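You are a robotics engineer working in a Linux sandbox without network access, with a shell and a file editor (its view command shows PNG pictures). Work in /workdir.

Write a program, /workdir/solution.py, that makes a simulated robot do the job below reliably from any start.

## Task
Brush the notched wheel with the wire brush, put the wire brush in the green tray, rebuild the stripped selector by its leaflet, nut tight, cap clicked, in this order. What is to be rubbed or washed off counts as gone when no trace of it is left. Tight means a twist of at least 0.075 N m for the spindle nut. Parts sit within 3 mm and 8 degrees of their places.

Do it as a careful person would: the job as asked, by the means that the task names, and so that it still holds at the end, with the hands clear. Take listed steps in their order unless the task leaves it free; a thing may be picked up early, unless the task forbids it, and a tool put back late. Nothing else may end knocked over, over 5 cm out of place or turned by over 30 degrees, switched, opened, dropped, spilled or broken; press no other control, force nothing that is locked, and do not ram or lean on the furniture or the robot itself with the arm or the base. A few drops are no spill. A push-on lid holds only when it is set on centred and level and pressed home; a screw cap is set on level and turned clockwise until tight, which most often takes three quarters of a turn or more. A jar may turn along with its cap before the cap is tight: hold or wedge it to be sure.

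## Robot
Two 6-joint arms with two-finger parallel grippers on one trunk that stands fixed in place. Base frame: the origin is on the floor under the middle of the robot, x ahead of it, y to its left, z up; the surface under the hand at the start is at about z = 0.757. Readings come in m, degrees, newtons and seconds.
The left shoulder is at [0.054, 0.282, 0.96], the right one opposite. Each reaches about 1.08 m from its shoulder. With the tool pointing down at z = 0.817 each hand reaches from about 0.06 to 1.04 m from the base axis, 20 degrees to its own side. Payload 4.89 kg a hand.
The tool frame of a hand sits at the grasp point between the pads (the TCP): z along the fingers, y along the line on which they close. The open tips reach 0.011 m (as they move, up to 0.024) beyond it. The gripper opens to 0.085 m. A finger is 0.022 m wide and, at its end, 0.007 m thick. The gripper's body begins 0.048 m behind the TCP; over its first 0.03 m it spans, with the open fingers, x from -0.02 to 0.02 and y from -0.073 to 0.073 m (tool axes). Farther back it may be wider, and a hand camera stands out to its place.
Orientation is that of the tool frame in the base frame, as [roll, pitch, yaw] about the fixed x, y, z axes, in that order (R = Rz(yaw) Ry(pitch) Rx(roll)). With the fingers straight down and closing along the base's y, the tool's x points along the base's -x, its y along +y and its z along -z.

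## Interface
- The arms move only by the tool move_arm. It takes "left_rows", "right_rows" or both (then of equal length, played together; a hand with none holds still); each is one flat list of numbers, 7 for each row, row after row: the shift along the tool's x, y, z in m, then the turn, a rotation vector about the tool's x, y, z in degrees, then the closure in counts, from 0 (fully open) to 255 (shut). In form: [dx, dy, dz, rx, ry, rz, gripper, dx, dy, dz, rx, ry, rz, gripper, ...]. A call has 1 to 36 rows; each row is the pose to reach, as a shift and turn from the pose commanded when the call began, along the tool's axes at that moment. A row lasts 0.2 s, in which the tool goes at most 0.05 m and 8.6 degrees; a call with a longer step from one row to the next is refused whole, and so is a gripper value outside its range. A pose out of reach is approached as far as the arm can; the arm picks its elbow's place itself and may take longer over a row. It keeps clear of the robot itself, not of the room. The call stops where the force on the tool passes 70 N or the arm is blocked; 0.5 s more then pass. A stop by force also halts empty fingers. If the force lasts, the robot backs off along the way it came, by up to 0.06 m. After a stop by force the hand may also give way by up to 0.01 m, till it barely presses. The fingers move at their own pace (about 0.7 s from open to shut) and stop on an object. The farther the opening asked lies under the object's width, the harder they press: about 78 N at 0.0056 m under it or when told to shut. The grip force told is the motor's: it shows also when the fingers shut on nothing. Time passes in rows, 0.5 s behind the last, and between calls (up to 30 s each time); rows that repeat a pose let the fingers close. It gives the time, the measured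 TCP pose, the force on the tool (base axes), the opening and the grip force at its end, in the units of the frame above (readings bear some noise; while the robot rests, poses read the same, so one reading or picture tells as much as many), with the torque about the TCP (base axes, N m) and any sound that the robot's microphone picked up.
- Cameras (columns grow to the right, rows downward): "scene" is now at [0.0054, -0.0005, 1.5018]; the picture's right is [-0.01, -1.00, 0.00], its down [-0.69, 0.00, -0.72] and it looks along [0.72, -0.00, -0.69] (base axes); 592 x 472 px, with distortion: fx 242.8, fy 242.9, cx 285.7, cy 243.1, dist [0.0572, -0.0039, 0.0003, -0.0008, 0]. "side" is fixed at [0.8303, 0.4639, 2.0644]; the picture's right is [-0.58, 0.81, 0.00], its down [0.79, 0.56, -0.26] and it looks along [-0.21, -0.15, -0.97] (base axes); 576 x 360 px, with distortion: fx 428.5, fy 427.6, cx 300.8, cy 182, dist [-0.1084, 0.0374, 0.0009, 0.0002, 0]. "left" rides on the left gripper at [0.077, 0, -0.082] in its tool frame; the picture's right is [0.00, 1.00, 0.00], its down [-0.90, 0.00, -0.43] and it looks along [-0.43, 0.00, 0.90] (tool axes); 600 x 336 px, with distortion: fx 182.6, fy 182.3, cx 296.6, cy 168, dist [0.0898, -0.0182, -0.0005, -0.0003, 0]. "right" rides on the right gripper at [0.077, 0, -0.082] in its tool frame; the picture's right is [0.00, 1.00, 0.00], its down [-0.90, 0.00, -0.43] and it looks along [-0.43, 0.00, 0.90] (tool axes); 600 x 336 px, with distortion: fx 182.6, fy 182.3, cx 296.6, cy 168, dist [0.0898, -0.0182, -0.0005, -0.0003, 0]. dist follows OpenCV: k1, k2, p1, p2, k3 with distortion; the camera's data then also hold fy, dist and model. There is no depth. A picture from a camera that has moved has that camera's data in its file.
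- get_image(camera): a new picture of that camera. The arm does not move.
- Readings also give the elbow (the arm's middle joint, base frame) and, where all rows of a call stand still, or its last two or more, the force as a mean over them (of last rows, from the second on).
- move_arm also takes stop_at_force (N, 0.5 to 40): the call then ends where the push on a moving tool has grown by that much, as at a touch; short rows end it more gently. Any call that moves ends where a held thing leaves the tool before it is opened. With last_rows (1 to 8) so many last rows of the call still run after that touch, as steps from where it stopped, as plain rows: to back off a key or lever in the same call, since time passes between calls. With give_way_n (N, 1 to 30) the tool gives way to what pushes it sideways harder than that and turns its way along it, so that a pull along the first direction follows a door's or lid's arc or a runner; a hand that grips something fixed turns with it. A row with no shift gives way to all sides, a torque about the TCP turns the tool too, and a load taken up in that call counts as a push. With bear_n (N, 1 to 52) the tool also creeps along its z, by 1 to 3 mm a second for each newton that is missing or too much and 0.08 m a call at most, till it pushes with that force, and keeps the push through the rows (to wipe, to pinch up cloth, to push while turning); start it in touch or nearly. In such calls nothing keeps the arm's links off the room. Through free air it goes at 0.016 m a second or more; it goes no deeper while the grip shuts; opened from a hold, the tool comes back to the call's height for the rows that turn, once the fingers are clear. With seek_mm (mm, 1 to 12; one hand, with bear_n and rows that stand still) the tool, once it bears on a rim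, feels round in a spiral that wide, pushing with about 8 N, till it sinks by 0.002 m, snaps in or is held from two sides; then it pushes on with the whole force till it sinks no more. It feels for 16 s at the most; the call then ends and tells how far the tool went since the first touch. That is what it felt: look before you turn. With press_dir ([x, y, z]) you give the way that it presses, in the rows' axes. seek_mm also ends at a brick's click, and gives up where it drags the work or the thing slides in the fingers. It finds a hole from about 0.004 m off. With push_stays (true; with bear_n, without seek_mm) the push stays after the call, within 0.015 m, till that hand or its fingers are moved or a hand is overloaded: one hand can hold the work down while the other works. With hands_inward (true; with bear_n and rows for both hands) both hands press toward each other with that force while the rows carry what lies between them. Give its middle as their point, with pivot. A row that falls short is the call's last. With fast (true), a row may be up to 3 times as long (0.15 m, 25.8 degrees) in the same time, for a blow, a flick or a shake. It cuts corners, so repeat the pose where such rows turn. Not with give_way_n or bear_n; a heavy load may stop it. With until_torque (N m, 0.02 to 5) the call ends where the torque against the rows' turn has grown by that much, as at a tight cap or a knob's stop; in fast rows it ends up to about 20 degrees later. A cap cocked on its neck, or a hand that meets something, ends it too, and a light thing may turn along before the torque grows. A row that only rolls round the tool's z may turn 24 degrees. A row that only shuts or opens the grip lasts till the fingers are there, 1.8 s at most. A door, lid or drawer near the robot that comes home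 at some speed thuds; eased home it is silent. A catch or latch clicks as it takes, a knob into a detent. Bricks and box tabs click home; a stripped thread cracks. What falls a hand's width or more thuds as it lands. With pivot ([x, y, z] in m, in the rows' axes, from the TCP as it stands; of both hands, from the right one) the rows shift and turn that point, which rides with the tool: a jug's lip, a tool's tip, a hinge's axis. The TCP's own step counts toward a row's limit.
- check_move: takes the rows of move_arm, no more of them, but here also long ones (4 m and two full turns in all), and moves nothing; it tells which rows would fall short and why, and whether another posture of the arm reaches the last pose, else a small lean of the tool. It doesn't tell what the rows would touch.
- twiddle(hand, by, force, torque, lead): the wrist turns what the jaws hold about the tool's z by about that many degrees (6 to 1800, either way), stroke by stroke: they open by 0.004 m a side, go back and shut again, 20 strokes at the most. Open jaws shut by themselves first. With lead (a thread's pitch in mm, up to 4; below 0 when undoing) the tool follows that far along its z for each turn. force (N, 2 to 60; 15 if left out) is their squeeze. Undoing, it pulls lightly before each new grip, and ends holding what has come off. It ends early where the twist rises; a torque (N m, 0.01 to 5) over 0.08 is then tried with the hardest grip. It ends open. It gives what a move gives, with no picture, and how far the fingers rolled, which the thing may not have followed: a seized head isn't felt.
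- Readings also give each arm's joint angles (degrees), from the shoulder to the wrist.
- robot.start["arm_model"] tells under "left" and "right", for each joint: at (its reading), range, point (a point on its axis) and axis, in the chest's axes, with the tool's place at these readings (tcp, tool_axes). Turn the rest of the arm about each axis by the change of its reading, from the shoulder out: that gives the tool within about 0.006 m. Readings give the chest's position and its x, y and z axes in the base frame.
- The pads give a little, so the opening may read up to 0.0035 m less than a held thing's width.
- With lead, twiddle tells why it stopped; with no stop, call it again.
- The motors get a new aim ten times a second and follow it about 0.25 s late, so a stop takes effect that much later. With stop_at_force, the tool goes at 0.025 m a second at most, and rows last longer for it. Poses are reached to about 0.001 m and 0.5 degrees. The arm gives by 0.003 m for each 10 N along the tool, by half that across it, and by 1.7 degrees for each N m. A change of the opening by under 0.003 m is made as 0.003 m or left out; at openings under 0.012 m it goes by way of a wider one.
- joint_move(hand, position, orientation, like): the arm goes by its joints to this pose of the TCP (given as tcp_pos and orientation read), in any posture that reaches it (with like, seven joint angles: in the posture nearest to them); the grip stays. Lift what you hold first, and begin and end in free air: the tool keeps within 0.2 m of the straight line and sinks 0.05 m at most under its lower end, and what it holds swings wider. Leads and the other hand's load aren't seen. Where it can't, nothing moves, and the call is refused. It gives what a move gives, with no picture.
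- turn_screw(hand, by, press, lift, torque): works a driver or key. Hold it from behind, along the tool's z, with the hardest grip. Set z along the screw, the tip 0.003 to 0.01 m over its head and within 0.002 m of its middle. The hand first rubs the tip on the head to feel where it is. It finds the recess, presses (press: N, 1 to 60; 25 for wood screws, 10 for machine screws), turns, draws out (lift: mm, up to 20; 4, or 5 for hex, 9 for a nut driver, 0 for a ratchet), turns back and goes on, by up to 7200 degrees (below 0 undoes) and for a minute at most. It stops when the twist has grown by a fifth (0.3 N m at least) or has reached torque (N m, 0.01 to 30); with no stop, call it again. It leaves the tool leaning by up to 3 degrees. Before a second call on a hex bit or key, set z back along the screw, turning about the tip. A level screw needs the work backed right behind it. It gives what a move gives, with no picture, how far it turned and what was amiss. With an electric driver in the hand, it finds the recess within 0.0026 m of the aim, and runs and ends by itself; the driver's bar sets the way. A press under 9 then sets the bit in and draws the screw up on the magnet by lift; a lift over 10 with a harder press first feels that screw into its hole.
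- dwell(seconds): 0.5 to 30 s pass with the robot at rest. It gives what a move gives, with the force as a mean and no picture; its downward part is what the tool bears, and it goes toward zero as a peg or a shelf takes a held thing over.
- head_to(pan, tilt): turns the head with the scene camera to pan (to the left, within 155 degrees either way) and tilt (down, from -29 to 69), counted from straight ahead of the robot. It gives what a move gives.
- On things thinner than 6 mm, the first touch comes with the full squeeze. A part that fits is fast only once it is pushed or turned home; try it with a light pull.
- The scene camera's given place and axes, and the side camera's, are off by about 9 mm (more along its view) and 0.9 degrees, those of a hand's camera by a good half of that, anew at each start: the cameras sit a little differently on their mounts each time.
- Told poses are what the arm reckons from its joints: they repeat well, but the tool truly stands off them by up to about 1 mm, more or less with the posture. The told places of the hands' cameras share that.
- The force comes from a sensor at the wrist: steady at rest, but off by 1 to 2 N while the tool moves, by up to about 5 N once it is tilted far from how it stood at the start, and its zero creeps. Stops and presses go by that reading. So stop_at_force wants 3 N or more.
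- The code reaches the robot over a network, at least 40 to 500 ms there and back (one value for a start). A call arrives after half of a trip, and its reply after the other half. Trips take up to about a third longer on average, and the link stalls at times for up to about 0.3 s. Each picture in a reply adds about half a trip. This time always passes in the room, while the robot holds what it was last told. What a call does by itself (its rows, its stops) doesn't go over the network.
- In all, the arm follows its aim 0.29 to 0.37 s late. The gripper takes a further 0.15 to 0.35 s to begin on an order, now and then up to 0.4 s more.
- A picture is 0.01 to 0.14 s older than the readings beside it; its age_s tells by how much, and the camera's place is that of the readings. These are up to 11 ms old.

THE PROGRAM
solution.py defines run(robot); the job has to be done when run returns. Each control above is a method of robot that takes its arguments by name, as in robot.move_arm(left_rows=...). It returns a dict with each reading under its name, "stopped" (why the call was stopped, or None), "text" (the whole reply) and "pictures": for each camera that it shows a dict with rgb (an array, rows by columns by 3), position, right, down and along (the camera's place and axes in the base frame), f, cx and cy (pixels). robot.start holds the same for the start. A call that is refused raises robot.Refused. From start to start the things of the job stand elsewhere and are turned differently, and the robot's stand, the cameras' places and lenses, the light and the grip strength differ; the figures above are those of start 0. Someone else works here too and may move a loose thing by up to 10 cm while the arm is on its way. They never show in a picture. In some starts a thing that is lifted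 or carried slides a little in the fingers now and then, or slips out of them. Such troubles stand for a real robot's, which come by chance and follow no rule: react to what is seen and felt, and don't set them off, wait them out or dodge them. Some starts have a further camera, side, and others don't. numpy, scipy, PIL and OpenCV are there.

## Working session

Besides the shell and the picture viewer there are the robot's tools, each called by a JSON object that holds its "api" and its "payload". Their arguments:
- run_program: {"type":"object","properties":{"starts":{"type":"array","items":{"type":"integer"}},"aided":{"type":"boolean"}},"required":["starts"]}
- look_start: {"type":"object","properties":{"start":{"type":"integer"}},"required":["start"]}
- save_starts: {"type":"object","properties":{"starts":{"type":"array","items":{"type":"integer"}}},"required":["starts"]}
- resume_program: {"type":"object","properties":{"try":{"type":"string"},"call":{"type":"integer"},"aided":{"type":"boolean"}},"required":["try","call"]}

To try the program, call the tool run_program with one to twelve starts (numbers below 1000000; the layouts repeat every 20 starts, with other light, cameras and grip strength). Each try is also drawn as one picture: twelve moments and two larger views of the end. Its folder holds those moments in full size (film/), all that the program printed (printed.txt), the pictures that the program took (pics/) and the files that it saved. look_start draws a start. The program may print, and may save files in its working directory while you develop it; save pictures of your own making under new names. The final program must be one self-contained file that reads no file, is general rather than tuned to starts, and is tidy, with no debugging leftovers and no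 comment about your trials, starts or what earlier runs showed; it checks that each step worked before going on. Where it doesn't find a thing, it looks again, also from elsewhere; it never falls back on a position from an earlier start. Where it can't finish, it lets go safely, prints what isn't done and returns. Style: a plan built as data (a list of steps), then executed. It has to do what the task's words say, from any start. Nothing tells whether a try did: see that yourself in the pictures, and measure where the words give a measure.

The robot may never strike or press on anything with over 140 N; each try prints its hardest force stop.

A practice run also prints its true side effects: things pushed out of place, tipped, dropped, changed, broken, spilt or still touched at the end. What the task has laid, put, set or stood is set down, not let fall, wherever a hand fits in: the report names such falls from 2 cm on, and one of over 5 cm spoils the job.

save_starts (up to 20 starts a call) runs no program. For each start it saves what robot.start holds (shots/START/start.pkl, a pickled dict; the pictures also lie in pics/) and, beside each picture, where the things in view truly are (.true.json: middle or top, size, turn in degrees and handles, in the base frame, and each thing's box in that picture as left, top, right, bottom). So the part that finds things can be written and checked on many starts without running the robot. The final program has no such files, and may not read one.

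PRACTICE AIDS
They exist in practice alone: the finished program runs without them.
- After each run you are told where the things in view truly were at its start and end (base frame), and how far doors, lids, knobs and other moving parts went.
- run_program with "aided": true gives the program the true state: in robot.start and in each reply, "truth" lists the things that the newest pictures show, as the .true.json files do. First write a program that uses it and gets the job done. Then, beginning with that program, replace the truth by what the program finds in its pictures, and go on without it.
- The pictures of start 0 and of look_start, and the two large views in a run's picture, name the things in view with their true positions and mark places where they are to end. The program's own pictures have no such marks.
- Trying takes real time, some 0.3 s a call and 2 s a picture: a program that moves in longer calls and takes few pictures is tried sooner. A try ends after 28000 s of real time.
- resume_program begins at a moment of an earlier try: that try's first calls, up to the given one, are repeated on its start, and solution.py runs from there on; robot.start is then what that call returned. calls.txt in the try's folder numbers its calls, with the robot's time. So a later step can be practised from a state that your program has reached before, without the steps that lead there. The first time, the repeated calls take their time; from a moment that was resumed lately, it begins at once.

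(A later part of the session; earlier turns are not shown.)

```bash
cd /workdir && wc -l src/* && cat src/00_base.py src/10_view.py src/20_model.py
```

```text
    97 src/00_base.py
   205 src/10_view.py
   278 src/20_model.py
    27 src/25_parts.py
   176 src/27_kinds.py
    36 src/30_find.py
    48 src/32_clutter.py
   239 src/34_search.py
   219 src/40_hand.py
   150 src/50_shop.py
   188 src/55_survey.py
   227 src/60_handle.py
   113 src/70_brush.py
   195 src/80_fit.py
    72 src/90_plan.py
  2270 total
"""Brush the notched wheel, put the brush in the tray and rebuild the gear selector.

Lengths are in mm and angles in degrees; poses are 4 x 4 matrices in the base frame.
The hand cameras are calibrated on the bench's grain, parts are found by fitting edge
models to several pictures, and PLAN (at the end of the file) lists the steps of the job.
"""
import itertools
from collections import namedtuple
from functools import cache, cached_property

import cv2
import numpy as np
from scipy import ndimage
from scipy.spatial import KDTree
from scipy.spatial.transform import Rotation

# ---------------------------------------------------------------- geometry

X, Y, Z = np.eye(3)
DOWN = np.diag([-1.0, 1.0, -1.0, 1.0])


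def shift(x=0.0, y=0.0, z=0.0):
    pose = np.eye(4)
    pose[:3, 3] = x, y, z
    return pose


def turn(axis, degrees=1.0):
    pose = np.eye(4)
    pose[:3, :3] = cv2.Rodrigues(np.radians(np.asarray(axis, float) * degrees))[0]
    return pose


def inv(pose):
    out = np.eye(4)
    out[:3, :3] = pose[:3, :3].T
    out[:3, 3] = -pose[:3, :3].T @ pose[:3, 3]
    return out


def apply(pose, points):
    return np.asarray(points, float) @ pose[:3, :3].T + pose[:3, 3]


def rotvec(pose):
    return Rotation.from_matrix(pose[:3, :3]).as_rotvec(degrees=True)


def nudge(step):
    """The pose of a small step: three shifts, then three turns."""
    return shift(*step[:3]) @ turn(step[3:6])


def raised(pose, height):
    return shift(0, 0, height) @ pose


def scaled(pose, scale):
    return shift(*pose[:3, 3] * (scale - 1)) @ pose


def unit(v):
    return v / np.maximum(np.linalg.norm(v, axis=-1, keepdims=True), 1e-12)


def length(v):
    return np.linalg.norm(v, axis=-1)


def wrap(degrees, period=360.0):
    return (degrees + period / 2) % period - period / 2


def heading(v):
    return np.degrees(np.arctan2(v[1], v[0]))


def angle(a, b):
    return np.degrees(np.arccos(np.clip(unit(a) @ unit(b), -1, 1)))


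def robust_solve(residuals, x, scales, steps):
    """Gauss-Newton with Cauchy weights; residuals(x) gives (data rows, prior terms)."""
    x = np.array(x, float)
    for scale in scales:
        data, prior = residuals(x)
        weight = (1 + (data ** 2).sum(1, keepdims=True) / scale ** 2) ** -0.5
        base = np.r_[(data * weight).ravel(), prior]
        columns = []
        for step in np.diag(steps):
            data, prior = residuals(x + step)
            columns.append(np.r_[(data * weight).ravel(), prior] - base)
        x -= np.linalg.lstsq(np.array(columns).T, base, rcond=None)[0] * steps
    return x


# ---------------------------------------------------------------- pictures

FULL_GAP = 85.0
MOUNT = shift(77, -1.3, -82.2) @ turn(Y, -25.5) @ turn(Z, 90)


def tip_reach(gap):
    """How far the finger tips stand beyond the TCP at this opening."""
    return np.sqrt(57.15 ** 2 - (gap / 2 - 5.5) ** 2) - 32.6


def corners(xs, ys, zs):
    return np.array(list(itertools.product(xs, ys, zs)), float)


def tint_of(rgb):
    """Lightness, warmth and greenness."""
    logs = np.log(rgb + 8)
    return np.stack([logs.mean(-1), logs[..., 0] - logs[..., 2], logs[..., 1] - logs[..., ::2].mean(-1)], -1)


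class View:
    """One picture with its camera, and the hand on which that camera rides."""

    def __init__(self, picture, hand=None):
        self.rgb = np.asarray(picture["rgb"]).astype(np.float32)
        self.told = np.eye(4)
        axes = np.array([picture["right"], picture["down"], picture["along"]]).T
        self.told[:3, :3] = Rotation.from_matrix(axes).as_matrix()
        self.told[:3, 3] = np.asarray(picture["position"]) * 1000
        self.focal = np.array([picture["f"], picture.get("fy", picture["f"])])
        self.centre = np.array([picture["cx"], picture["cy"]]) - 0.25
        self.dist = np.asarray(picture.get("dist", np.zeros(5)), float)
        self.hand = hand
        self.tool, self.gap = (hand.pose, hand.gap) if hand else (None, None)
        self.correct(hand.fix if hand else np.eye(4))

    def correct(self, fix):
        """Allow for the calibrated error of the camera's mount."""
        self.pose = self.told @ fix
        self.eye = self.pose[:3, 3]
        self.free = self._free_of_fingers()

    def _free_of_fingers(self):
        free = np.ones(self.rgb.shape[:2], np.uint8)
        if self.tool is not None:
            half, tip = self.gap / 2, tip_reach(self.gap)
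            boxes = [corners((-12, 12), (half - 0.6, half + 8.5), (tip - 39, tip + 0.8)),
                     corners((-9, 9), (half + 6, half + 17), (tip - 60, tip - 4)),
                     corners((-20, 20), (half + 2, half + 34), (-70, tip - 37)),
                     corners((-20, 20), (half - 8, half + 34), (-70, tip - 52)),
                     corners((-30, 30), (0, 45), (-75, -56))]
            for box, side in itertools.product(boxes, (1, -1)):
                outline = self.project(apply(self.tool, box * [1, side, 1]))
                cv2.fillConvexPoly(free, cv2.convexHull(np.round(outline).astype(np.int32)), 0)
        return free

    def _distort(self, x, y):
        k1, k2, p1, p2 = self.dist[:4]
        r2 = x * x + y * y
        gain = 1 + k1 * r2 + k2 * r2 * r2
        return (x * gain + 2 * p1 * x * y + p2 * (r2 + 2 * x * x),
                y * gain + p1 * (r2 + 2 * y * y) + 2 * p2 * x * y)

    def project(self, points):
        q = (points - self.eye) @ self.pose[:3, :3]
        depth = np.maximum(q[..., 2], 1.0)
        x, y = np.clip(q[..., 0] / depth, -1.8, 1.8), np.clip(q[..., 1] / depth, -1.2, 1.2)
        return np.stack(self._distort(x, y), -1) * self.focal + self.centre

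    def local_rays(self, pixels):
        wanted = (np.asarray(pixels, float) - self.centre) / self.focal
        flat = wanted.copy()
        for _ in range(10):
            flat += wanted - np.stack(self._distort(flat[..., 0], flat[..., 1]), -1)
        return np.concatenate([flat, np.ones_like(flat[..., :1])], -1)

    def on_level(self, pixels, z):
        rays = self.local_rays(pixels) @ self.pose[:3, :3].T
        return self.eye + rays * (z - self.eye[2]) / np.minimum(rays[..., 2:], -1e-3)

    def sees(self, pixels):
        return sample(self.free, pixels, cv2.INTER_NEAREST) > 0

    @cached_property
    def usual_grey(self):
        tint = tint_of(self.rgb[self.free > 0][::7])
        grey = (np.abs(tint[:, 1] - 0.05) < 0.22) & (tint[:, 0] > 3.8)
        return np.median(tint[grey] if grey.any() else tint, axis=0)

    def tint(self, pixels):
        return tint_of(sample(self.rgb, pixels)) - self.usual_grey

    @cached_property
    def edge_field(self):
        """Complex numbers: how distinct the edge at each pixel is, at twice the angle of its normal."""
        logs = blur(np.log(self.rgb + 25), 0.6)
        dx, dy = (cv2.Scharr(logs, -1, *order, scale=1 / 32) for order in ((1, 0), (0, 1)))
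        field = ((dx + 1j * dy) ** 2).mean(2)
        return (field / (cv2.dilate(np.abs(field), np.ones((3, 3))) + 0.025 ** 2) * self.free).astype(np.complex64)

    @cached_property
    def soft_edges(self):
        return blur(self.edge_field, 0.7).astype(np.complex64)

    def shows(self, point, radius):
        """The share of a ball round this point that is in plain view."""
        return self.sees(self.project(point + radius * 0.6 * corners(*[(-1, 0, 1)] * 3))).mean()

    def colours(self, points):
        """The colours at these points, and which of them are in plain view."""
        pixels = self.project(points)
        return sample(self.rgb, pixels), self.sees(pixels)


def sample(image, pixels, mode=cv2.INTER_LINEAR):
    pixels = np.asarray(pixels, np.float32)
    flat = pixels.reshape(-1, 2)
    padded = np.resize(flat, (len(flat) // 256 + 1, 256, 2))
    border = cv2.BORDER_CONSTANT if mode == cv2.INTER_NEAREST else cv2.BORDER_REPLICATE
    values = cv2.remap(image, padded, None, mode, borderMode=border)
    return values.reshape(-1, *image.shape[2:])[:len(flat)].reshape(pixels.shape[:-1] + image.shape[2:])


def level_grid(frame, xs, ys, z=0.0, step=1.0):
    gx, gy = np.meshgrid(np.arange(*xs, step), np.arange(*ys, step))
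    return apply(frame, np.stack([gx, gy, np.full(gx.shape, float(z))], -1))


def blur(image, sigma):
    if np.iscomplexobj(image):
        return blur(image.real, sigma) + 1j * blur(image.imag, sigma)
    return cv2.GaussianBlur(image, (0, 0), sigma)


def match_grain(views, centre, z, reach):
    """Find patches of the bench's grain again in the other views."""
    half, size = 14, 210
    grid = level_grid(shift(*centre[:2]), (-size, size), (-size, size), z)
    grains, usable = [], []
    for view in views:
        rgb, seen = view.colours(grid)
        grey = np.log(rgb.mean(2) + 15)
        grains.append(blur(grey, 1.2) - blur(grey, 4))
        seen &= length(grid[..., :2] - view.eye[:2]) < 1.6 * (view.eye[2] - z)
        usable.append(cv2.erode(seen.astype(np.uint8), np.ones((2 * half + 15,) * 2)))
    matches = []
    for row, col in itertools.product(range(40, 2 * size - 40, 16), repeat=2):
        seen = sorted((i for i in range(len(views)) if usable[i][row, col]),
                      key=lambda i: length(views[i].eye - grid[row, col]))
        for first, other in zip(seen[:1] * len(seen), seen[1:]):
            wide = half + reach
            fit = cv2.matchTemplate(grains[other][row - wide:row + wide + 1, col - wide:col + wide + 1],
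                                    grains[first][row - half:row + half + 1, col - half:col + half + 1],
                                    cv2.TM_CCOEFF_NORMED)
            _, best, _, (u, v) = cv2.minMaxLoc(fit)
            if best < 0.7 or min(u, v) < 1 or max(u, v) >= 2 * reach:
                continue
            q = fit[v - 1:v + 2, u - 1:u + 2].astype(float)
            slope = np.array([q[1, 2] - q[1, 0], q[2, 1] - q[0, 1]]) / 2
            mixed = (q[0, 2] + q[2, 0] - q[0, 0] - q[2, 2]) / 4
            sharp, axes = np.linalg.eigh([[2 * q[1, 1] - q[1, 0] - q[1, 2], mixed],
                                          [mixed, 2 * q[1, 1] - q[0, 1] - q[2, 1]]])
            offset = axes @ np.clip(axes.T @ slope / np.maximum(sharp, 0.02), -1, 1) + [u - reach, v - reach]
            rays = [views[i].local_rays(views[i].project(grid[row, col] + [*d, 0]))
                    for i, d in ((first, (0, 0)), (other, offset))]
            trust = (axes * np.sqrt(np.maximum(sharp - 0.02, 0) / (1.05 - best))).T
            matches.append((first, other, *rays, trust))
    return [np.array(column) for column in zip(*matches)]


def calibrate(views, centre):
    """The error of a hand camera's mount and the bench's height, from views of its grain."""
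    told = np.array([view.told for view in views])
    x = np.r_[np.zeros(6), centre[2]]

    def residuals(x):
        poses = told @ nudge(x)

        def hits(index, local):
            rays, eyes = np.einsum("nij,nj->ni", poses[index, :3, :3], local), poses[index, :3, 3]
            slopes = rays[:, :2] / rays[:, 2:]
            return eyes[:, :2] + slopes * (x[6] - eyes[:, 2:]), slopes

        (a, slope_a), (b, slope_b) = hits(first, first_rays), hits(other, other_rays)
        miss = np.einsum("nij,nj->ni", trust, a - b)
        if boards_count:
            raised = miss + 8.7 * np.einsum("nij,nj->ni", trust, slope_a - slope_b)
            miss = np.where((length(miss) < length(raised))[:, None], miss, raised)
        return miss, x[:6] * [0.02, 0.02, 0.02, 0.2, 0.2, 0.2]

    for reach, boards_count in ((24, False), (10, False), (10, True)):
        found = match_grain(views, centre, x[6], reach)
        if not found or len(found[0]) < 40:
            return None
        first, other, first_rays, other_rays, trust = found
        scales = [0.5, 0.3, 0.3, 0.3] if boards_count else [5, 3, 2, 1, 1, 0.5, 0.5, 0.3, 0.3]
        x = robust_solve(residuals, x, scales, np.full(7, 0.01))
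        for view in views:
            view.correct(nudge(x))
    if np.median(length(residuals(x)[0])) > 0.7:
        return None
    return nudge(x), x[6]


# ---------------------------------------------------------------- edge models

def disc(radius, x=0.0, y=0.0, sides=32):
    a = np.arange(sides) * 2 * np.pi / sides
    return np.c_[x + radius * np.cos(a), y + radius * np.sin(a)]


def slab(x0, x1, y0, y1, radius=0.0):
    if not radius:
        return np.array([(x1, y1), (x0, y1), (x0, y0), (x1, y0)], float)
    inner = slab(x0 + radius, x1 - radius, y0 + radius, y1 - radius)
    arcs = np.radians(np.arange(4)[:, None] * 90 + np.linspace(0, 90, 6))
    return (inner[:, None] + radius * np.stack([np.cos(arcs), np.sin(arcs)], -1)).reshape(-1, 2)


def link(a, b, radius):
    start = heading(np.subtract(b, a)) - 90
    arc = np.radians(start + np.linspace(0, 180, 13))
    rim = radius * np.c_[np.cos(arc), np.sin(arc)]
    return np.r_[b + rim, a - rim]


def keyed(radius, flat):
    """A round section with two flats that face along x."""
    first = np.arccos(flat / radius)
    arc = np.linspace(first, np.pi - first, 9)
    rim = radius * np.c_[np.cos(arc), np.sin(arc)]
    return np.r_[rim, -rim]


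class Prism:
    """An outline drawn out from z0 to z1, with bores and rounded rims."""

    def __init__(self, outline, z0, z1, fillet=0.0, bores=(), pose=np.eye(4), edges=True):
        self.outline, self.z0, self.z1, self.fillet = np.asarray(outline, float), z0, z1, fillet
        self.bores, self.pose, self.edges = bores, pose, edges

    def edge_samples(self, spacing):
        """Rows of: point, tangent, the two faces' normals, rim radius, whether it is a crease."""
        rows = []
        for loop in [self.outline] + [bore[::-1] for bore in self.bores]:
            loop = np.c_[loop, np.zeros(len(loop))]
            sides = np.roll(loop, -1, 0) - loop
            normals = np.cross(unit(sides), Z)
            run = np.r_[0, np.cumsum(length(sides))]
            count = int(run[-1] / spacing + 0.37) + 1
            at = (np.arange(count) + 0.43) * run[-1] / count
            index = np.searchsorted(run, at) - 1
            points = loop[index] + unit(sides)[index] * (at - run[index])[:, None]
            for z, face in ((self.z0, -Z), (self.z1, Z)):
                core = points + z * Z - self.fillet * (normals[index] + face)
                rows += [(*p, *t, *n, *face, self.fillet, 1) for p, t, n in zip(core, unit(sides)[index], normals[index])]
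            low, high = self.z0 + self.fillet, self.z1 - self.fillet
            count = int((high - low) / spacing + 0.37) + 1
            for point, before, after in zip(loop, np.roll(normals, 1, 0), normals):
                if np.cross(before, after)[2] > 1e-6:
                    rows += [(*point[:2], z, *Z, *before, *after, 0, before @ after < 0.75)
                             for z in low + (np.arange(count) + 0.5) * (high - low) / count]
        rows = np.array(rows, float)
        rows[:, :12] = (rows[:, :12].reshape(-1, 3) @ self.pose[:3, :3].T).reshape(-1, 12)
        rows[:, :3] += self.pose[:3, 3]
        return rows

    def vertices(self):
        return apply(self.pose, [(*p, z) for p in self.outline for z in (self.z0, self.z1)])

    def contains(self, points, cell):
        local = apply(inv(self.pose), points)
        low = self.outline.min(0) - 2 * cell
        section = np.zeros((np.ptp(self.outline, axis=0) * 4 / cell).astype(int)[::-1] + 16, np.uint8)
        for loop, value in [(self.outline, 1)] + [(bore, 0) for bore in self.bores]:
            cv2.fillPoly(section, [np.round((loop - low) * 4 / cell).astype(np.int32)], value)
        depth = cv2.distanceTransform(section, cv2.DIST_L2, 3) * cell / 4
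        inward = sample(depth, (local[..., :2] - low) * 4 / cell, cv2.INTER_NEAREST)
        upward = np.minimum(local[..., 2] - self.z0, self.z1 - local[..., 2])
        corner = np.hypot(np.maximum(self.fillet - inward, 0), np.maximum(self.fillet - upward, 0))
        return (inward > 0) & (upward > 0) & (corner <= self.fillet)


class Model:
    """A union of prisms: it knows which of its edges a camera sees."""

    def __init__(self, prisms, spacing=1.0, cell=0.3):
        self.prisms, self.spacing, self.cell = prisms, spacing, cell
        self.samples = np.vstack([p.edge_samples(spacing) for p in prisms if p.edges])
        self.vertices = np.vstack([p.vertices() for p in prisms])
        self.low, self.high = self.vertices.min(0), self.vertices.max(0)
        self.middle = (self.low + self.high) / 2
        self.radius = length(self.vertices - self.middle).max()

    @cached_property
    def solid(self):
        axes = [np.arange(a - self.cell / 2, b + 1.5 * self.cell, self.cell) for a, b in zip(self.low, self.high)]
        solid = np.zeros([len(a) for a in axes], bool)
        for prism in self.prisms:
            box = prism.vertices()
            part = tuple(slice(*np.searchsorted(a, (lo, hi))) for a, lo, hi in zip(axes, box.min(0), box.max(0)))
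            cells = np.stack(np.meshgrid(*[a[s] for a, s in zip(axes, part)], indexing="ij"), -1)
            solid[part] |= prism.contains(cells, self.cell)
        return solid

    @cached_property
    def skin(self):
        return self.low + (np.argwhere(self.solid & ~ndimage.binary_erosion(self.solid)) - 0.5) * self.cell

    @cached_property
    def mass_centre(self):
        return self.low + (np.argwhere(self.solid).mean(0) - 0.5) * self.cell

    @cached_property
    def feelers(self):
        """A few points of the edges, spread over the whole model."""
        points = self.samples[:, :3] + self.samples[:, 12:13] * (self.samples[:, 6:9] + self.samples[:, 9:12])
        chosen, distance = [], length(points - self.middle)
        for _ in range(48):
            chosen.append(points[distance.argmax()])
            distance = np.minimum(distance, length(points - chosen[-1]))
        return np.array(chosen)

    @cached_property
    def aspects(self):
        """Directions all round, with some edge points and tangents that are seen from each."""
        k = np.arange(200) + 0.5
        height = 1 - k / 100
        directions = np.c_[np.sqrt(1 - height ** 2)[:, None] * np.c_[np.cos(2.4 * k), np.sin(2.4 * k)], height]
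        points, tangents = [], []
        for direction in directions:
            seen, along, _, outline, _ = self.edge_points(self.middle + direction * max(220, 4 * self.radius))
            run = np.cumsum(np.where(outline, 1, 0.4))
            some = np.searchsorted(run, (np.arange(44) + 0.5) / 44 * run[-1])
            points.append(seen[some])
            tangents.append(along[some])
        return directions, np.float32(points), np.float32(tangents)

    def contains(self, points):
        index = np.clip((points - self.low) / self.cell + 1, 0, np.array(self.solid.shape) - 1).astype(int)
        return self.solid[index[..., 0], index[..., 1], index[..., 2]]

    def hides(self, points, eye):
        """Whether the model stands between these points and the eye."""
        rays = unit(eye - points) + 1e-9
        bounds = (np.array([self.low, self.high])[:, None] - points) / rays
        near, far = np.maximum(bounds.min(0).max(1), 0), bounds.max(0).min(1)
        hidden = far > near
        steps = near[hidden, None] + (far - near)[hidden, None] * np.linspace(0, 1, 28) ** 1.5
        hidden[hidden] = self.contains(points[hidden, None] + rays[hidden, None] * steps[..., None]).any(1)
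        return hidden

    def edge_points(self, eye, index=None):
        """Edge points, tangents and outward normals, and which are outlines rather than creases."""
        rows = self.samples if index is None else self.samples[index]
        core, tangent, first, second = rows[:, :3], rows[:, 3:6], rows[:, 6:9], rows[:, 9:12]
        rays = unit(eye - core)
        facing = np.c_[(first * rays).sum(1), (second * rays).sum(1)]
        outline = (facing.max(1) > 0) & (facing.min(1) <= 0)
        chosen = np.flatnonzero(outline | (rows[:, 13] > 0) & (facing.min(1) > 0.2) | (index is not None))
        across, between = unit(np.cross(tangent[chosen], rays[chosen])), unit((first + second)[chosen])
        across *= np.where((across * between).sum(1, keepdims=True) < 0, -1, 1)
        out = np.where(outline[chosen, None], across, between)
        points = core[chosen] + rows[chosen, 12:13] * out
        keep = ~self.hides(points + 1.5 * self.cell * out, eye) if index is None else slice(None)
        return points[keep], tangent[chosen][keep], across[keep], outline[chosen][keep], chosen[keep]


class Body:
    """A model at a pose and scale; score tells how well it matched the pictures."""

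    def __init__(self, model, pose, scale=1.0, score=0.0):
        self.model, self.pose, self.scale, self.score = model, pose, scale, score

    def at(self, pose):
        return Body(self.model, pose, self.scale, self.score)

    @property
    def likeness(self):
        """The score against the least that a real thing earns; small, flat models match by chance more easily."""
        height = np.ptp(self.feelers[:, 2])
        return self.score / (0.13 + 0.8 / np.sqrt(min(self.model.radius, 55)) - np.clip(height - 35, 0, 30) / 300)

    @property
    def hulls(self):
        return [self.world(prism.vertices()) for prism in self.model.prisms]

    @property
    def feelers(self):
        return self.world(self.model.feelers)

    def world(self, points):
        return apply(self.pose, np.asarray(points, float) * self.scale)

    def local(self, points):
        return apply(inv(self.pose), points) / self.scale

    def frame(self, x=0.0, y=0.0, z=0.0):
        return self.pose @ shift(x * self.scale, y * self.scale, z * self.scale)

    @property
    def middle(self):
        return self.world(self.model.middle)

    @property
    def line(self):
        """The level pose at the body's middle that heads along its x."""
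        return shift(*self.middle) @ turn(Z, heading(self.pose[:3, 0]))

    @property
    def foot(self):
        return self.world(self.model.vertices)[:, 2].min()

    def edges(self, view, blockers=()):
        """Visible edge points, their pixels, normals in the picture, and which are outlines."""
        points, tangents, across, outline, index = self.model.edge_points(self.local(view.eye))
        world = self.world(points)
        pixels = view.project(world)
        along = view.project(self.world(points + tangents)) - pixels
        normals = unit(along)[:, ::-1] * [1, -1]
        normals *= np.where(((view.project(self.world(points + across)) - pixels) * normals).sum(1) < 0, -1, 1)[:, None]
        per_mm = view.focal[0] / length(world - view.eye)
        keep = view.sees(pixels) & (length(along) > 0.3 * per_mm)
        for other in blockers:
            keep[keep] = ~other.model.hides(other.local(world[keep] + unit(view.eye - world[keep])), other.local(view.eye))
        return world[keep], pixels[keep], normals[keep], outline[keep], index[keep]


def find_edges(view, pixels, normals, reach):
    """The offset along each normal to the picture's edge, and how distinct that edge is."""
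    steps = np.arange(-reach - 1.5, reach + 1.6, 0.5)
    line = pixels[:, None] + normals[:, None] * steps[:, None]
    side = normals[:, None, ::-1] * [1, -1]
    profile = sum(sample(view.rgb, line + side * k, cv2.INTER_CUBIC) for k in (-1, 0, 1)) / 3
    slope = length(profile[:, 2:] - profile[:, :-2]) / np.sqrt(3)
    before, here, after = slope[:, :-2], slope[:, 1:-1], slope[:, 2:]
    merit = np.where((here >= before) & (here >= after), np.sqrt(here) * np.exp(-0.5 * (steps[2:-2] / reach) ** 2), 0)
    rows, best = np.arange(len(pixels)), merit.argmax(1)
    a, b, c = before[rows, best], here[rows, best], after[rows, best]
    offsets = steps[2:-2][best] + 0.25 * (a - c) / np.minimum(a - 2 * b + c, -1e-6)
    found = merit[rows, best] > 0
    return np.where(found, offsets, 0), found * b ** 2 / (b ** 2 + (2 + 0.02 * profile.mean((1, 2))) ** 2)


def edge_rows(body, view, reach, blockers=()):
    """For each edge point: how it moves in the picture with a shift, turn and growth of the body."""
    world, pixels, normals, outline, index = body.edges(view, blockers)
    if not len(world):
        return np.zeros((0, 7)), np.zeros(0), np.zeros(0), index
    offsets, trust = find_edges(view, pixels, normals, reach)
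    pull = np.stack([((view.project(world + 0.1 * axis) - pixels) * normals).sum(1) * 10 for axis in (X, Y, Z)], 1)
    arm = world - body.middle
    rows = np.c_[pull, np.radians(np.cross(arm, pull)), (pull * arm).sum(1) / 100]
    return rows, offsets, trust * np.where(outline, 1, 0.25), index


FREE = np.diag([5.0, 5, 5, 15, 15, 15, 0])
LEVEL = np.diag([5.0, 5, 0, 0, 0, 15, 0])


def in_plane(frame, turning=0):
    """The freedom to shift along a frame's x and y, and to turn about its z."""
    x, y, z = frame[:3, :3].T
    return np.array([(*3 * x, 0, 0, 0, 0), (*3 * y, 0, 0, 0, 0), (0, 0, 0, *turning * z, 0)])


def refine(body, views, freedom=FREE, reaches=(4, 3, 3, 2, 2, 1.5, 1.5), blockers=()):
    """Fit a body to the pictures' edges; each row of freedom is a way in which it may move."""
    for reach in reaches:
        rows, offsets, trust, _ = (np.concatenate(c) for c in zip(*(edge_rows(body, v, reach, blockers) for v in views)))
        rows = rows @ freedom.T
        step = np.zeros(len(freedom))
        for spread in (reach / 1.5, reach / 3, reach / 4):
            weight = trust / (1 + ((offsets - rows @ step) / spread) ** 2)
            step = np.linalg.solve((rows.T * weight) @ rows + 4 * np.eye(len(step)), (rows.T * weight) @ offsets)
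        step = step @ freedom
        middle = body.middle + step[:3]
        body = Body(body.model, turn(step[3:6]) @ body.pose, body.scale * (1 + step[6] / 100))
        body.pose = shift(*middle - body.middle) @ body.pose
    return body
```

```bash
cd /workdir && cat src/25_parts.py src/27_kinds.py src/30_find.py src/32_clutter.py
```

```text
# ---------------------------------------------------------------- the parts, at their nominal size
# Each is drawn as it sits in the selector: x to the right, y to the back, z up.

FRONT, SIDE, LYING = turn(X, 90), turn(Z, 90) @ turn(X, 90), turn(Y, 90)
POST, PIN, ROLLER = (-43.7, 26.5), (0, -48.2), (3.2, -26)
SOCKETS = (62, 31.3, 70.5), (62, 9.4, 70.5)
BOARD_SPAN = (-300, 320), (-144.5, 55.5)
SPINDLE_STAND = (210, 10)
NOTCHES = (-35.6, -17.8, 0, 17.8, 35.6)


def toothed_rim():
    teeth = [(180 + 8.9 * k, 38.5 if k % 2 else 35.5) for k in range(-5, 6)]
    round_part = [(a, 38.5) for a in np.linspace(-135.5, 135.5, 46)[1:-1]]
    return np.array([turn(Z, a)[:2, 0] * radius for a, radius in teeth + round_part])


BOARD = Model([
    Prism(slab(*BOARD_SPAN[0], *BOARD_SPAN[1]), -9, 0, 0.5),
    Prism(slab(196, 224, -4, 24), 0, 18.4, bores=[disc(7, *SPINDLE_STAND)], edges=False),
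    Prism(slab(103, 110, -34, 38), 0, 8, edges=False), Prism(slab(150.5, 157.5, -34, 38), 0, 8, edges=False),
    Prism(disc(6.5, -240, 11), 0, 9.5, edges=False), Prism(disc(3, -240, 11), 0, 18, edges=False),
    Prism(disc(4.3, -110, -100), 0, 8, edges=False)], 6.0, 1.0)
TRAY = Model([Prism(slab(-150, 150, -40, 40, 6), 0, 14, 0.5, [slab(-146, 146, -36, 36, 3)]),
              Prism(slab(-148, 148, -38, 38), 0, 4, edges=False)], 5.0, 1.0)


def turns(axis, degrees):
    return [turn(axis, d) for d in degrees]


def combined(*choices):
    return [np.linalg.multi_dot([np.eye(4), *poses]) for poses in itertools.product(*choices)]


def is_brass(tint):
    return tint[..., 1] > 0.55


def is_steel(tint):
    return tint[..., 1] < 0.22


def is_black(tint):
    return (tint[..., 1] < 0.15) & (tint[..., 0] < 0.1)


def is_wood(tint):
    return (tint[..., 0] > 0.05) & (tint[..., 1] > 0.17) & (np.abs(tint[..., 2]) < 0.12)


def is_blue(tint):
    return tint[..., 1] < -0.3


def is_green(tint):
    return tint[..., 2] > 0.22


UPRIGHT = [np.eye(4)]
TILTS = UPRIGHT + [turn(turn(Z, a)[:3, 0], tilt) for tilt in (8, 16, 24) for a in range(0, 360, 30 if tilt > 8 else 60)]
ROLLS = turns(Y, (0, 90, 180, 270))
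SHUFFLES = [shift(x, y) for x, y in disc(2, sides=4)]
ALONG_LEVER = [turn(Z, -7)]


def spins(step, span=360):
    return turns(Z, range(0, span, step))


def either_way_up(height):
    return [np.eye(4), shift(0, 0, height) @ turn(X, 180)]


class Grip:
    """A way to hold a part: the fingers close over width on a point, with their tips depth beyond it.

    yaw and roll turn the line on which they close, and lean swings the tool about that line;
    ahead shifts the pads toward the hand's camera. A rough grip may be eased to keep off the ground.
    """

    def __init__(self, point, yaw, width, lean=0.0, depth=3.5, ahead=0.0, cost=0.0, roll=0.0, rough=False):
        self.point, self.width, self.depth, self.ahead, self.cost, self.rough = point, width, depth, ahead, cost, rough
        self.attitude = turn(Z, yaw) @ turn(X, roll) @ turn(Y, -lean) @ DOWN

    def tool(self, body):
        reach = self.depth * body.scale - tip_reach(self.width * body.scale)
        return body.frame(*self.point) @ self.attitude @ shift(self.ahead, 0, reach)

    def eased(self, body):
        """Tool poses for this grip, with their costs: as it is, shallower, and closing level."""
        tool, point = self.tool(body), body.world(self.point)
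        yield self.cost, tool
        if self.rough:
            yield self.cost + 10, raised(tool, 2)
            slope = 90 - angle(tool[:3, 1], Z)
            if 2 < abs(slope) < 21:
                level = shift(*point) @ turn(unit(np.cross(Z, tool[:3, 1])), slope) @ shift(*-point) @ tool
                yield self.cost + abs(slope), level
                yield self.cost + abs(slope) + 10, raised(level, 2)


def all_round(point, yaw, width, cost=0.0):
    """The rough grips from every side that close on one point."""
    return [Grip(point, yaw + half_turn, width, lean, 3.0, ahead, cost + abs(ahead) / 2, rough=True)
            for half_turn in (0, 180) for lean in range(0, 360, 10) for ahead in (0, -7.5, 7.5)]


class Part(Model):
    """A loose part.

    colour: a test that its pixels pass; head: the middle of its most compact feature;
    lies: the orientations in which it is looked for; twins: the motions that leave it unchanged;
    rests: how it is to be set down, then the ways between; carries: grips with which to move it there;
    passes: pairs of grips for handing it over; near_misses: the motions after which it looks much the same.
    """

    def __init__(self, name, prisms, colour, head, lies, carries, twins=UPRIGHT, rests=UPRIGHT, passes=(),
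                 near_misses=SHUFFLES, **sampling):
        super().__init__(prisms, **sampling)
        self.name, self.colour, self.head, self.lies = name, colour, np.array(head), np.array(lies)
        self.carries, self.twins, self.rests, self.passes, self.near_misses = carries, twins, rests, passes, near_misses


KEY_HOLE = keyed(6.4, 4.3)
ON_END_OR_SIDE = UPRIGHT + combined(spins(15, 180), [FRONT])

HOUSING = Part(
    "housing",
    [Prism(slab(-61.3, 61.3, -41, 44.2, 1.5), 0, 20.2, 1),
     Prism([(-27, -21), (28, -21), (33.2, -12), (36, 0), (34.4, 13), (28.2, 25), (15, 35.4), (0, 38.1), (-46, 34.3),
            (-55, 30), (-58, 21)], 55.5, 62.5, 1, [disc(6.6)]),
     Prism(disc(3.5, *POST), 58, 90, 1),
     Prism(slab(1.6, 39, 55.2, 78, 2), 45.5, 62, 1.5, [disc(3.1, *socket[1:]) for socket in SOCKETS], SIDE),
     Prism([(59.3, 38), (57.5, 46), (55, 48), (31, 62), (-31, 62), (-55, 48), (-57.5, 46), (-59.3, 38), (-55, 32.4),
            (-31, 22), (31, 22), (55, 32.4)], 16, 22.7, 1, [slab(-35.5, 35.5, 24, 53.3, 3)], FRONT),
     Prism(slab(-14.2, 14.2, -31, -21), 10, 23.8, 0.3),
     Prism(np.r_[disc(35)[:17], [(-35, -15), (35, -15)]], 22, 56, edges=False),
     Prism(slab(-58, 58, -15, -10), 10, 48, edges=False)],
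    is_steel, (0, 0, 50), turns(Z, range(-150, -29, 2)), [], spacing=2.0, cell=0.6)
BRUSH = Part(
    "wire brush",
    [Prism([(-123, 0.5), (-90, 4), (-60, 11), (-30, 18), (0, 19), (30, 18), (123, 18), (123, 30), (30, 28), (0, 27.5),
            (-30, 27), (-60, 24.5), (-90, 19), (-123, 12)], -8, 8, 2, pose=FRONT), Prism(slab(32, 113, -7.5, 7.5), 0, 22)],
    is_steel, (0, 0, 23), turns(X, (0, 90, -90)),
    [Grip((x, 0, 22), yaw, 18, lean, 9, cost=abs(x) / 4)
     for x in range(-40, 101, 20) for yaw in (0, 180) for lean in range(-45, 46, 15)],
    passes=[(Grip((-15, 0, 23), giving, 9, depth=6, roll=roll, rough=True), Grip((60, 0, 22), taking, 18, depth=9))
            for giving in (0, 180) for roll in (90, -90) for taking in (0, 180)],
    spacing=3.0, cell=0.6)
WHEEL = Part(
    "notched wheel",
    [Prism(toothed_rim(), 0, 10, 0.3, [KEY_HOLE]), Prism(disc(11), 5, 18, 0.7, [KEY_HOLE]),
     Prism(slab(9.3, 23.6, -29.7, -22), 5, 17, 0.5)],
    is_steel, (0, 0, 15), combined(TILTS + ROLLS[2:3], spins(12)),
    [Grip((0, 0, 15), yaw, 22) for yaw in (-20, -55, -90, 160, 125, 90)],
    passes=[(Grip((0, 0, 5), yaw, 77, 30, roll=180), Grip((0, 0, 16), yaw, 22, 30, 3, -6)) for yaw in (-20, 160)],
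    near_misses=turns(Z, NOTCHES), spacing=1.5, cell=0.4)
ARM = Part(
    "shift arm",
    [Prism(slab(-11, 11, -11, 11, 3.5), 0, 12, 0.9, [KEY_HOLE]), Prism(link((0, -14), PIN, 6), 0.1, 9, 0.6),
     Prism(disc(3, *PIN), 5, 19, 0.8)],
    is_steel, (0, 0, 8), combined(spins(5), turns(X, range(-30, 31, 10)), ROLLS + turns(Y, (-22, 22))),
    all_round((0, -35, 4.5), 90, 12) + all_round((0, 0, 6), 90, 22) + all_round((0, -21.6, 5), 0, 65.2, 10),
    rests=turns(Y, (0, 90, -90)), near_misses=SHUFFLES + turns(Y, (-12, 12)))
SPINDLE = Part(
    "spindle",
    [Prism(keyed(5.9, 4.1), 0, 16, 0.5), Prism(disc(6), 15, 40, 0.4), Prism(keyed(5.9, 4.1), 39, 57.4, 0.5),
     Prism(disc(3.9), 56, 65.5, 1)],
    is_steel, (0, 0, 58), spins(15, 180) + combined(spins(5), [LYING], spins(90, 180)),
    [grip for yaw in range(0, 180, 36) for grip in all_round((0, 0, 28), yaw, 12)],
    twins=spins(180), near_misses=turns(Z, (-45, 45, 90)) + [shift(0, 0, -2), shift(0, 0, 2)])
LEVER = Part(
    "detent lever",
    [Prism(disc(7), 0, 9, 0.8, [disc(3.6)]), Prism(link((1.2, -9), ROLLER, 4.2), 0.3, 4.3, 1),
     Prism(disc(4.5, *ROLLER), -9, 2, 0.5)],
    is_steel, (0, 0, 5), combined(spins(8), turns(X, range(-36, 37, 9)), turns(Y, range(0, 360, 30)), ALONG_LEVER),
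    all_round((0, 0, 4.5), 97, 14) + all_round((1.45, -11.75, 3), 7, 37.5, 10) + all_round((*ROLLER, 1.5), 97, 9, 15),
    rests=combined(turns(X, (-18, -4)) + turns(Y, (90, -90)), ALONG_LEVER), near_misses=SHUFFLES + turns(Y, (-15, 15)))
ADJUSTER = Part(
    "cable adjuster",
    [Prism(disc(6.35, sides=6), 0, 14, 0.3, pose=LYING @ turn(Z, 90)), Prism(disc(2.85), -14, 2, 1.5, pose=LYING)],
    is_brass, (6, 0, 0), spins(10) + combined(spins(20, 60), [LYING]),
    all_round((7, 0, 0), 0, 12.7),
    twins=turns(X, range(0, 360, 60)))
SHOE = Part(
    "brass shoe", [Prism(slab(-9, 9, -6, 6, 1.9), 0, 10, 0.2, [disc(3.1)])],
    is_brass, (0, 0, 5), combined(spins(10, 180), [np.eye(4), FRONT, LYING]),
    all_round((0, 0, 5), 0, 12) + all_round((0, 0, 5), 90, 18) + all_round((4, 0, 5), 0, 12),
    twins=combined(spins(180), either_way_up(10)))
NUT = Part(
    "spindle nut", [Prism(disc(7.45, sides=6), 0, 9, 0.5, [disc(4.2)])],
    is_steel, (0, 0, 5), spins(12, 60) + ON_END_OR_SIDE[1:],
    all_round((0, 0, 4.5), 0, 12.9) + all_round((0, 0, 4.5), 90, 14.9, 10),
    twins=combined(spins(60), either_way_up(9)))
CAP = Part(
    "pivot cap", [Prism(disc(6.95), 0, 10, 1.4)],
    is_black, (0, 0, 5), ON_END_OR_SIDE, all_round((0, 0, 5), 0, 13.9), twins=spins(15))
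SPRING = Part(
    "lever spring", [Prism(disc(6.4), 0.2, 12.8, 1, [disc(5.4)])],
    is_black, (0, 0, 7), ON_END_OR_SIDE, all_round((0, 0, 6.5), 0, 12.8), twins=combined(spins(15), either_way_up(13)))
KIT = WHEEL, ARM, SPINDLE, LEVER, ADJUSTER, ADJUSTER, SHOE, NUT, CAP, SPRING

# ---------------------------------------------------------------- finding things

def colour_map(views, grid, test):
    """For each point of the grid, whether any view shows a colour that passes the test."""
    found = np.zeros(grid.shape[:-1], np.float32)
    for view in views:
        pixels = view.project(grid)
        found[view.sees(pixels) & test(view.tint(pixels))] = 1
    return found


def match_rectangles(views, centre, reach, yaws, rectangles):
    """The level pose at which rectangles (colour test, x range, y range, weight) fit best."""
    best, step, span = (0, None), 4.0, (-reach, reach)
    maps = [colour_map(views, level_grid(shift(*centre), span, span, 0, step), test) for test, *_ in rectangles]
    for yaw in yaws:
        grid = level_grid(turn(Z, yaw), span, span, 0, step)
        fit = 0
        for colour, (_, xs, ys, weight) in zip(maps, rectangles):
            size = int(np.ptp(xs) / step), int(np.ptp(ys) / step)
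            colour = sample(colour, (grid[..., :2] + reach) / step, cv2.INTER_NEAREST)
            inside = 1.5 * cv2.blur(colour, size) - 0.5 * cv2.blur(colour, (size[0] + 8, size[1] + 8))
            fit += weight * ndimage.shift(inside, (-np.mean(ys) / step, -np.mean(xs) / step), order=1)
        cell = np.unravel_index(fit.argmax(), fit.shape)
        if fit[cell] > best[0]:
            best = fit[cell], shift(*centre + grid[cell]) @ turn(Z, yaw)
    return best


def find_board(views, height):
    """The rough pose of the housing, from the wooden board and the blue base on it."""
    fit, pose = match_rectangles(views, (700, 50, height), 700, range(-135, -44, 3),
                                 [(is_wood, *np.multiply(BOARD_SPAN, 0.96), 1.0), (is_blue, (-60, 60), (-40, 50), 0.5)])
    return pose if fit > 0.6 else None


def depth_points(view, others):
    """A point in space for every second pixel (NaN where unsure), by sweeping through depths."""
    def grey(v):
        return blur(np.log(v.rgb.mean(2) + 20), 1.0)

    def mean(image):
        return cv2.blur(image, (5, 5))

    pixels = np.stack(np.meshgrid(*[np.arange(0, n, 2) for n in view.free.shape[::-1]]), -1)
    rays = unit(view.local_rays(pixels) @ view.pose[:3, :3].T)
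    here = sample(grey(view), pixels) - 4
    spread = mean(here ** 2) - mean(here) ** 2
    greys = [grey(other) - 4 for other in others]
    nearness = np.linspace(1 / 800, 1 / 130, 90)
    coarse = cv2.resize(rays, None, fx=0.25, fy=0.25, interpolation=cv2.INTER_AREA)

    def match(near, other, image):
        there = cv2.resize(other.project(view.eye + coarse / near).astype(np.float32), here.shape[::-1])
        warped = sample(image, there)
        both = mean(here * warped) - mean(here) * mean(warped)
        return other.sees(there) * (2 * both) / (spread + mean(warped ** 2) - mean(warped) ** 2 + 1e-4)

    fits = np.array([np.sort([match(near, *pair) for pair in zip(others, greys)], 0)[-2:].mean(0) for near in nearness])
    best = fits.argmax(0).astype(np.int8)
    rival = fits.max(0, initial=0, where=np.abs(np.arange(len(fits), dtype=np.int8)[:, None, None] - best) > 4)
    sure = (fits.max(0) > 0.7) & (1 - fits.max(0) < 0.7 * (1 - rival)) & view.sees(pixels)
    return np.where(sure[..., None], view.eye + rays / nearness[best][..., None], np.nan)


def clutter_points(views, bench):
    """Points on whatever stands about, on which several views agree."""
    if len(views) < 3:
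        return np.zeros((0, 3))
    clouds = []
    for view in views:
        others = sorted((v for v in views if length(v.eye - view.eye) > 40), key=lambda v: length(v.eye - view.eye))
        clouds.append(depth_points(view, others[:4]).astype(np.float32))
    points = np.vstack([cloud[cloud[..., 2] > bench + 6 + (length(cloud - view.eye) / 140) ** 2]
                        for view, cloud in zip(views, clouds)])
    agree, deny = 0, 0
    for view, cloud in zip(views, clouds):
        pixels, distance = view.project(points), length(points - view.eye)
        beyond = np.where(view.sees(pixels), length(sample(cloud, pixels / 2, cv2.INTER_NEAREST) - view.eye) / distance, 0)
        agree += np.abs(beyond - 1) < 0.025
        deny += beyond > 1.12
    return points[(agree >= 3) & (deny < agree - 1)]
```

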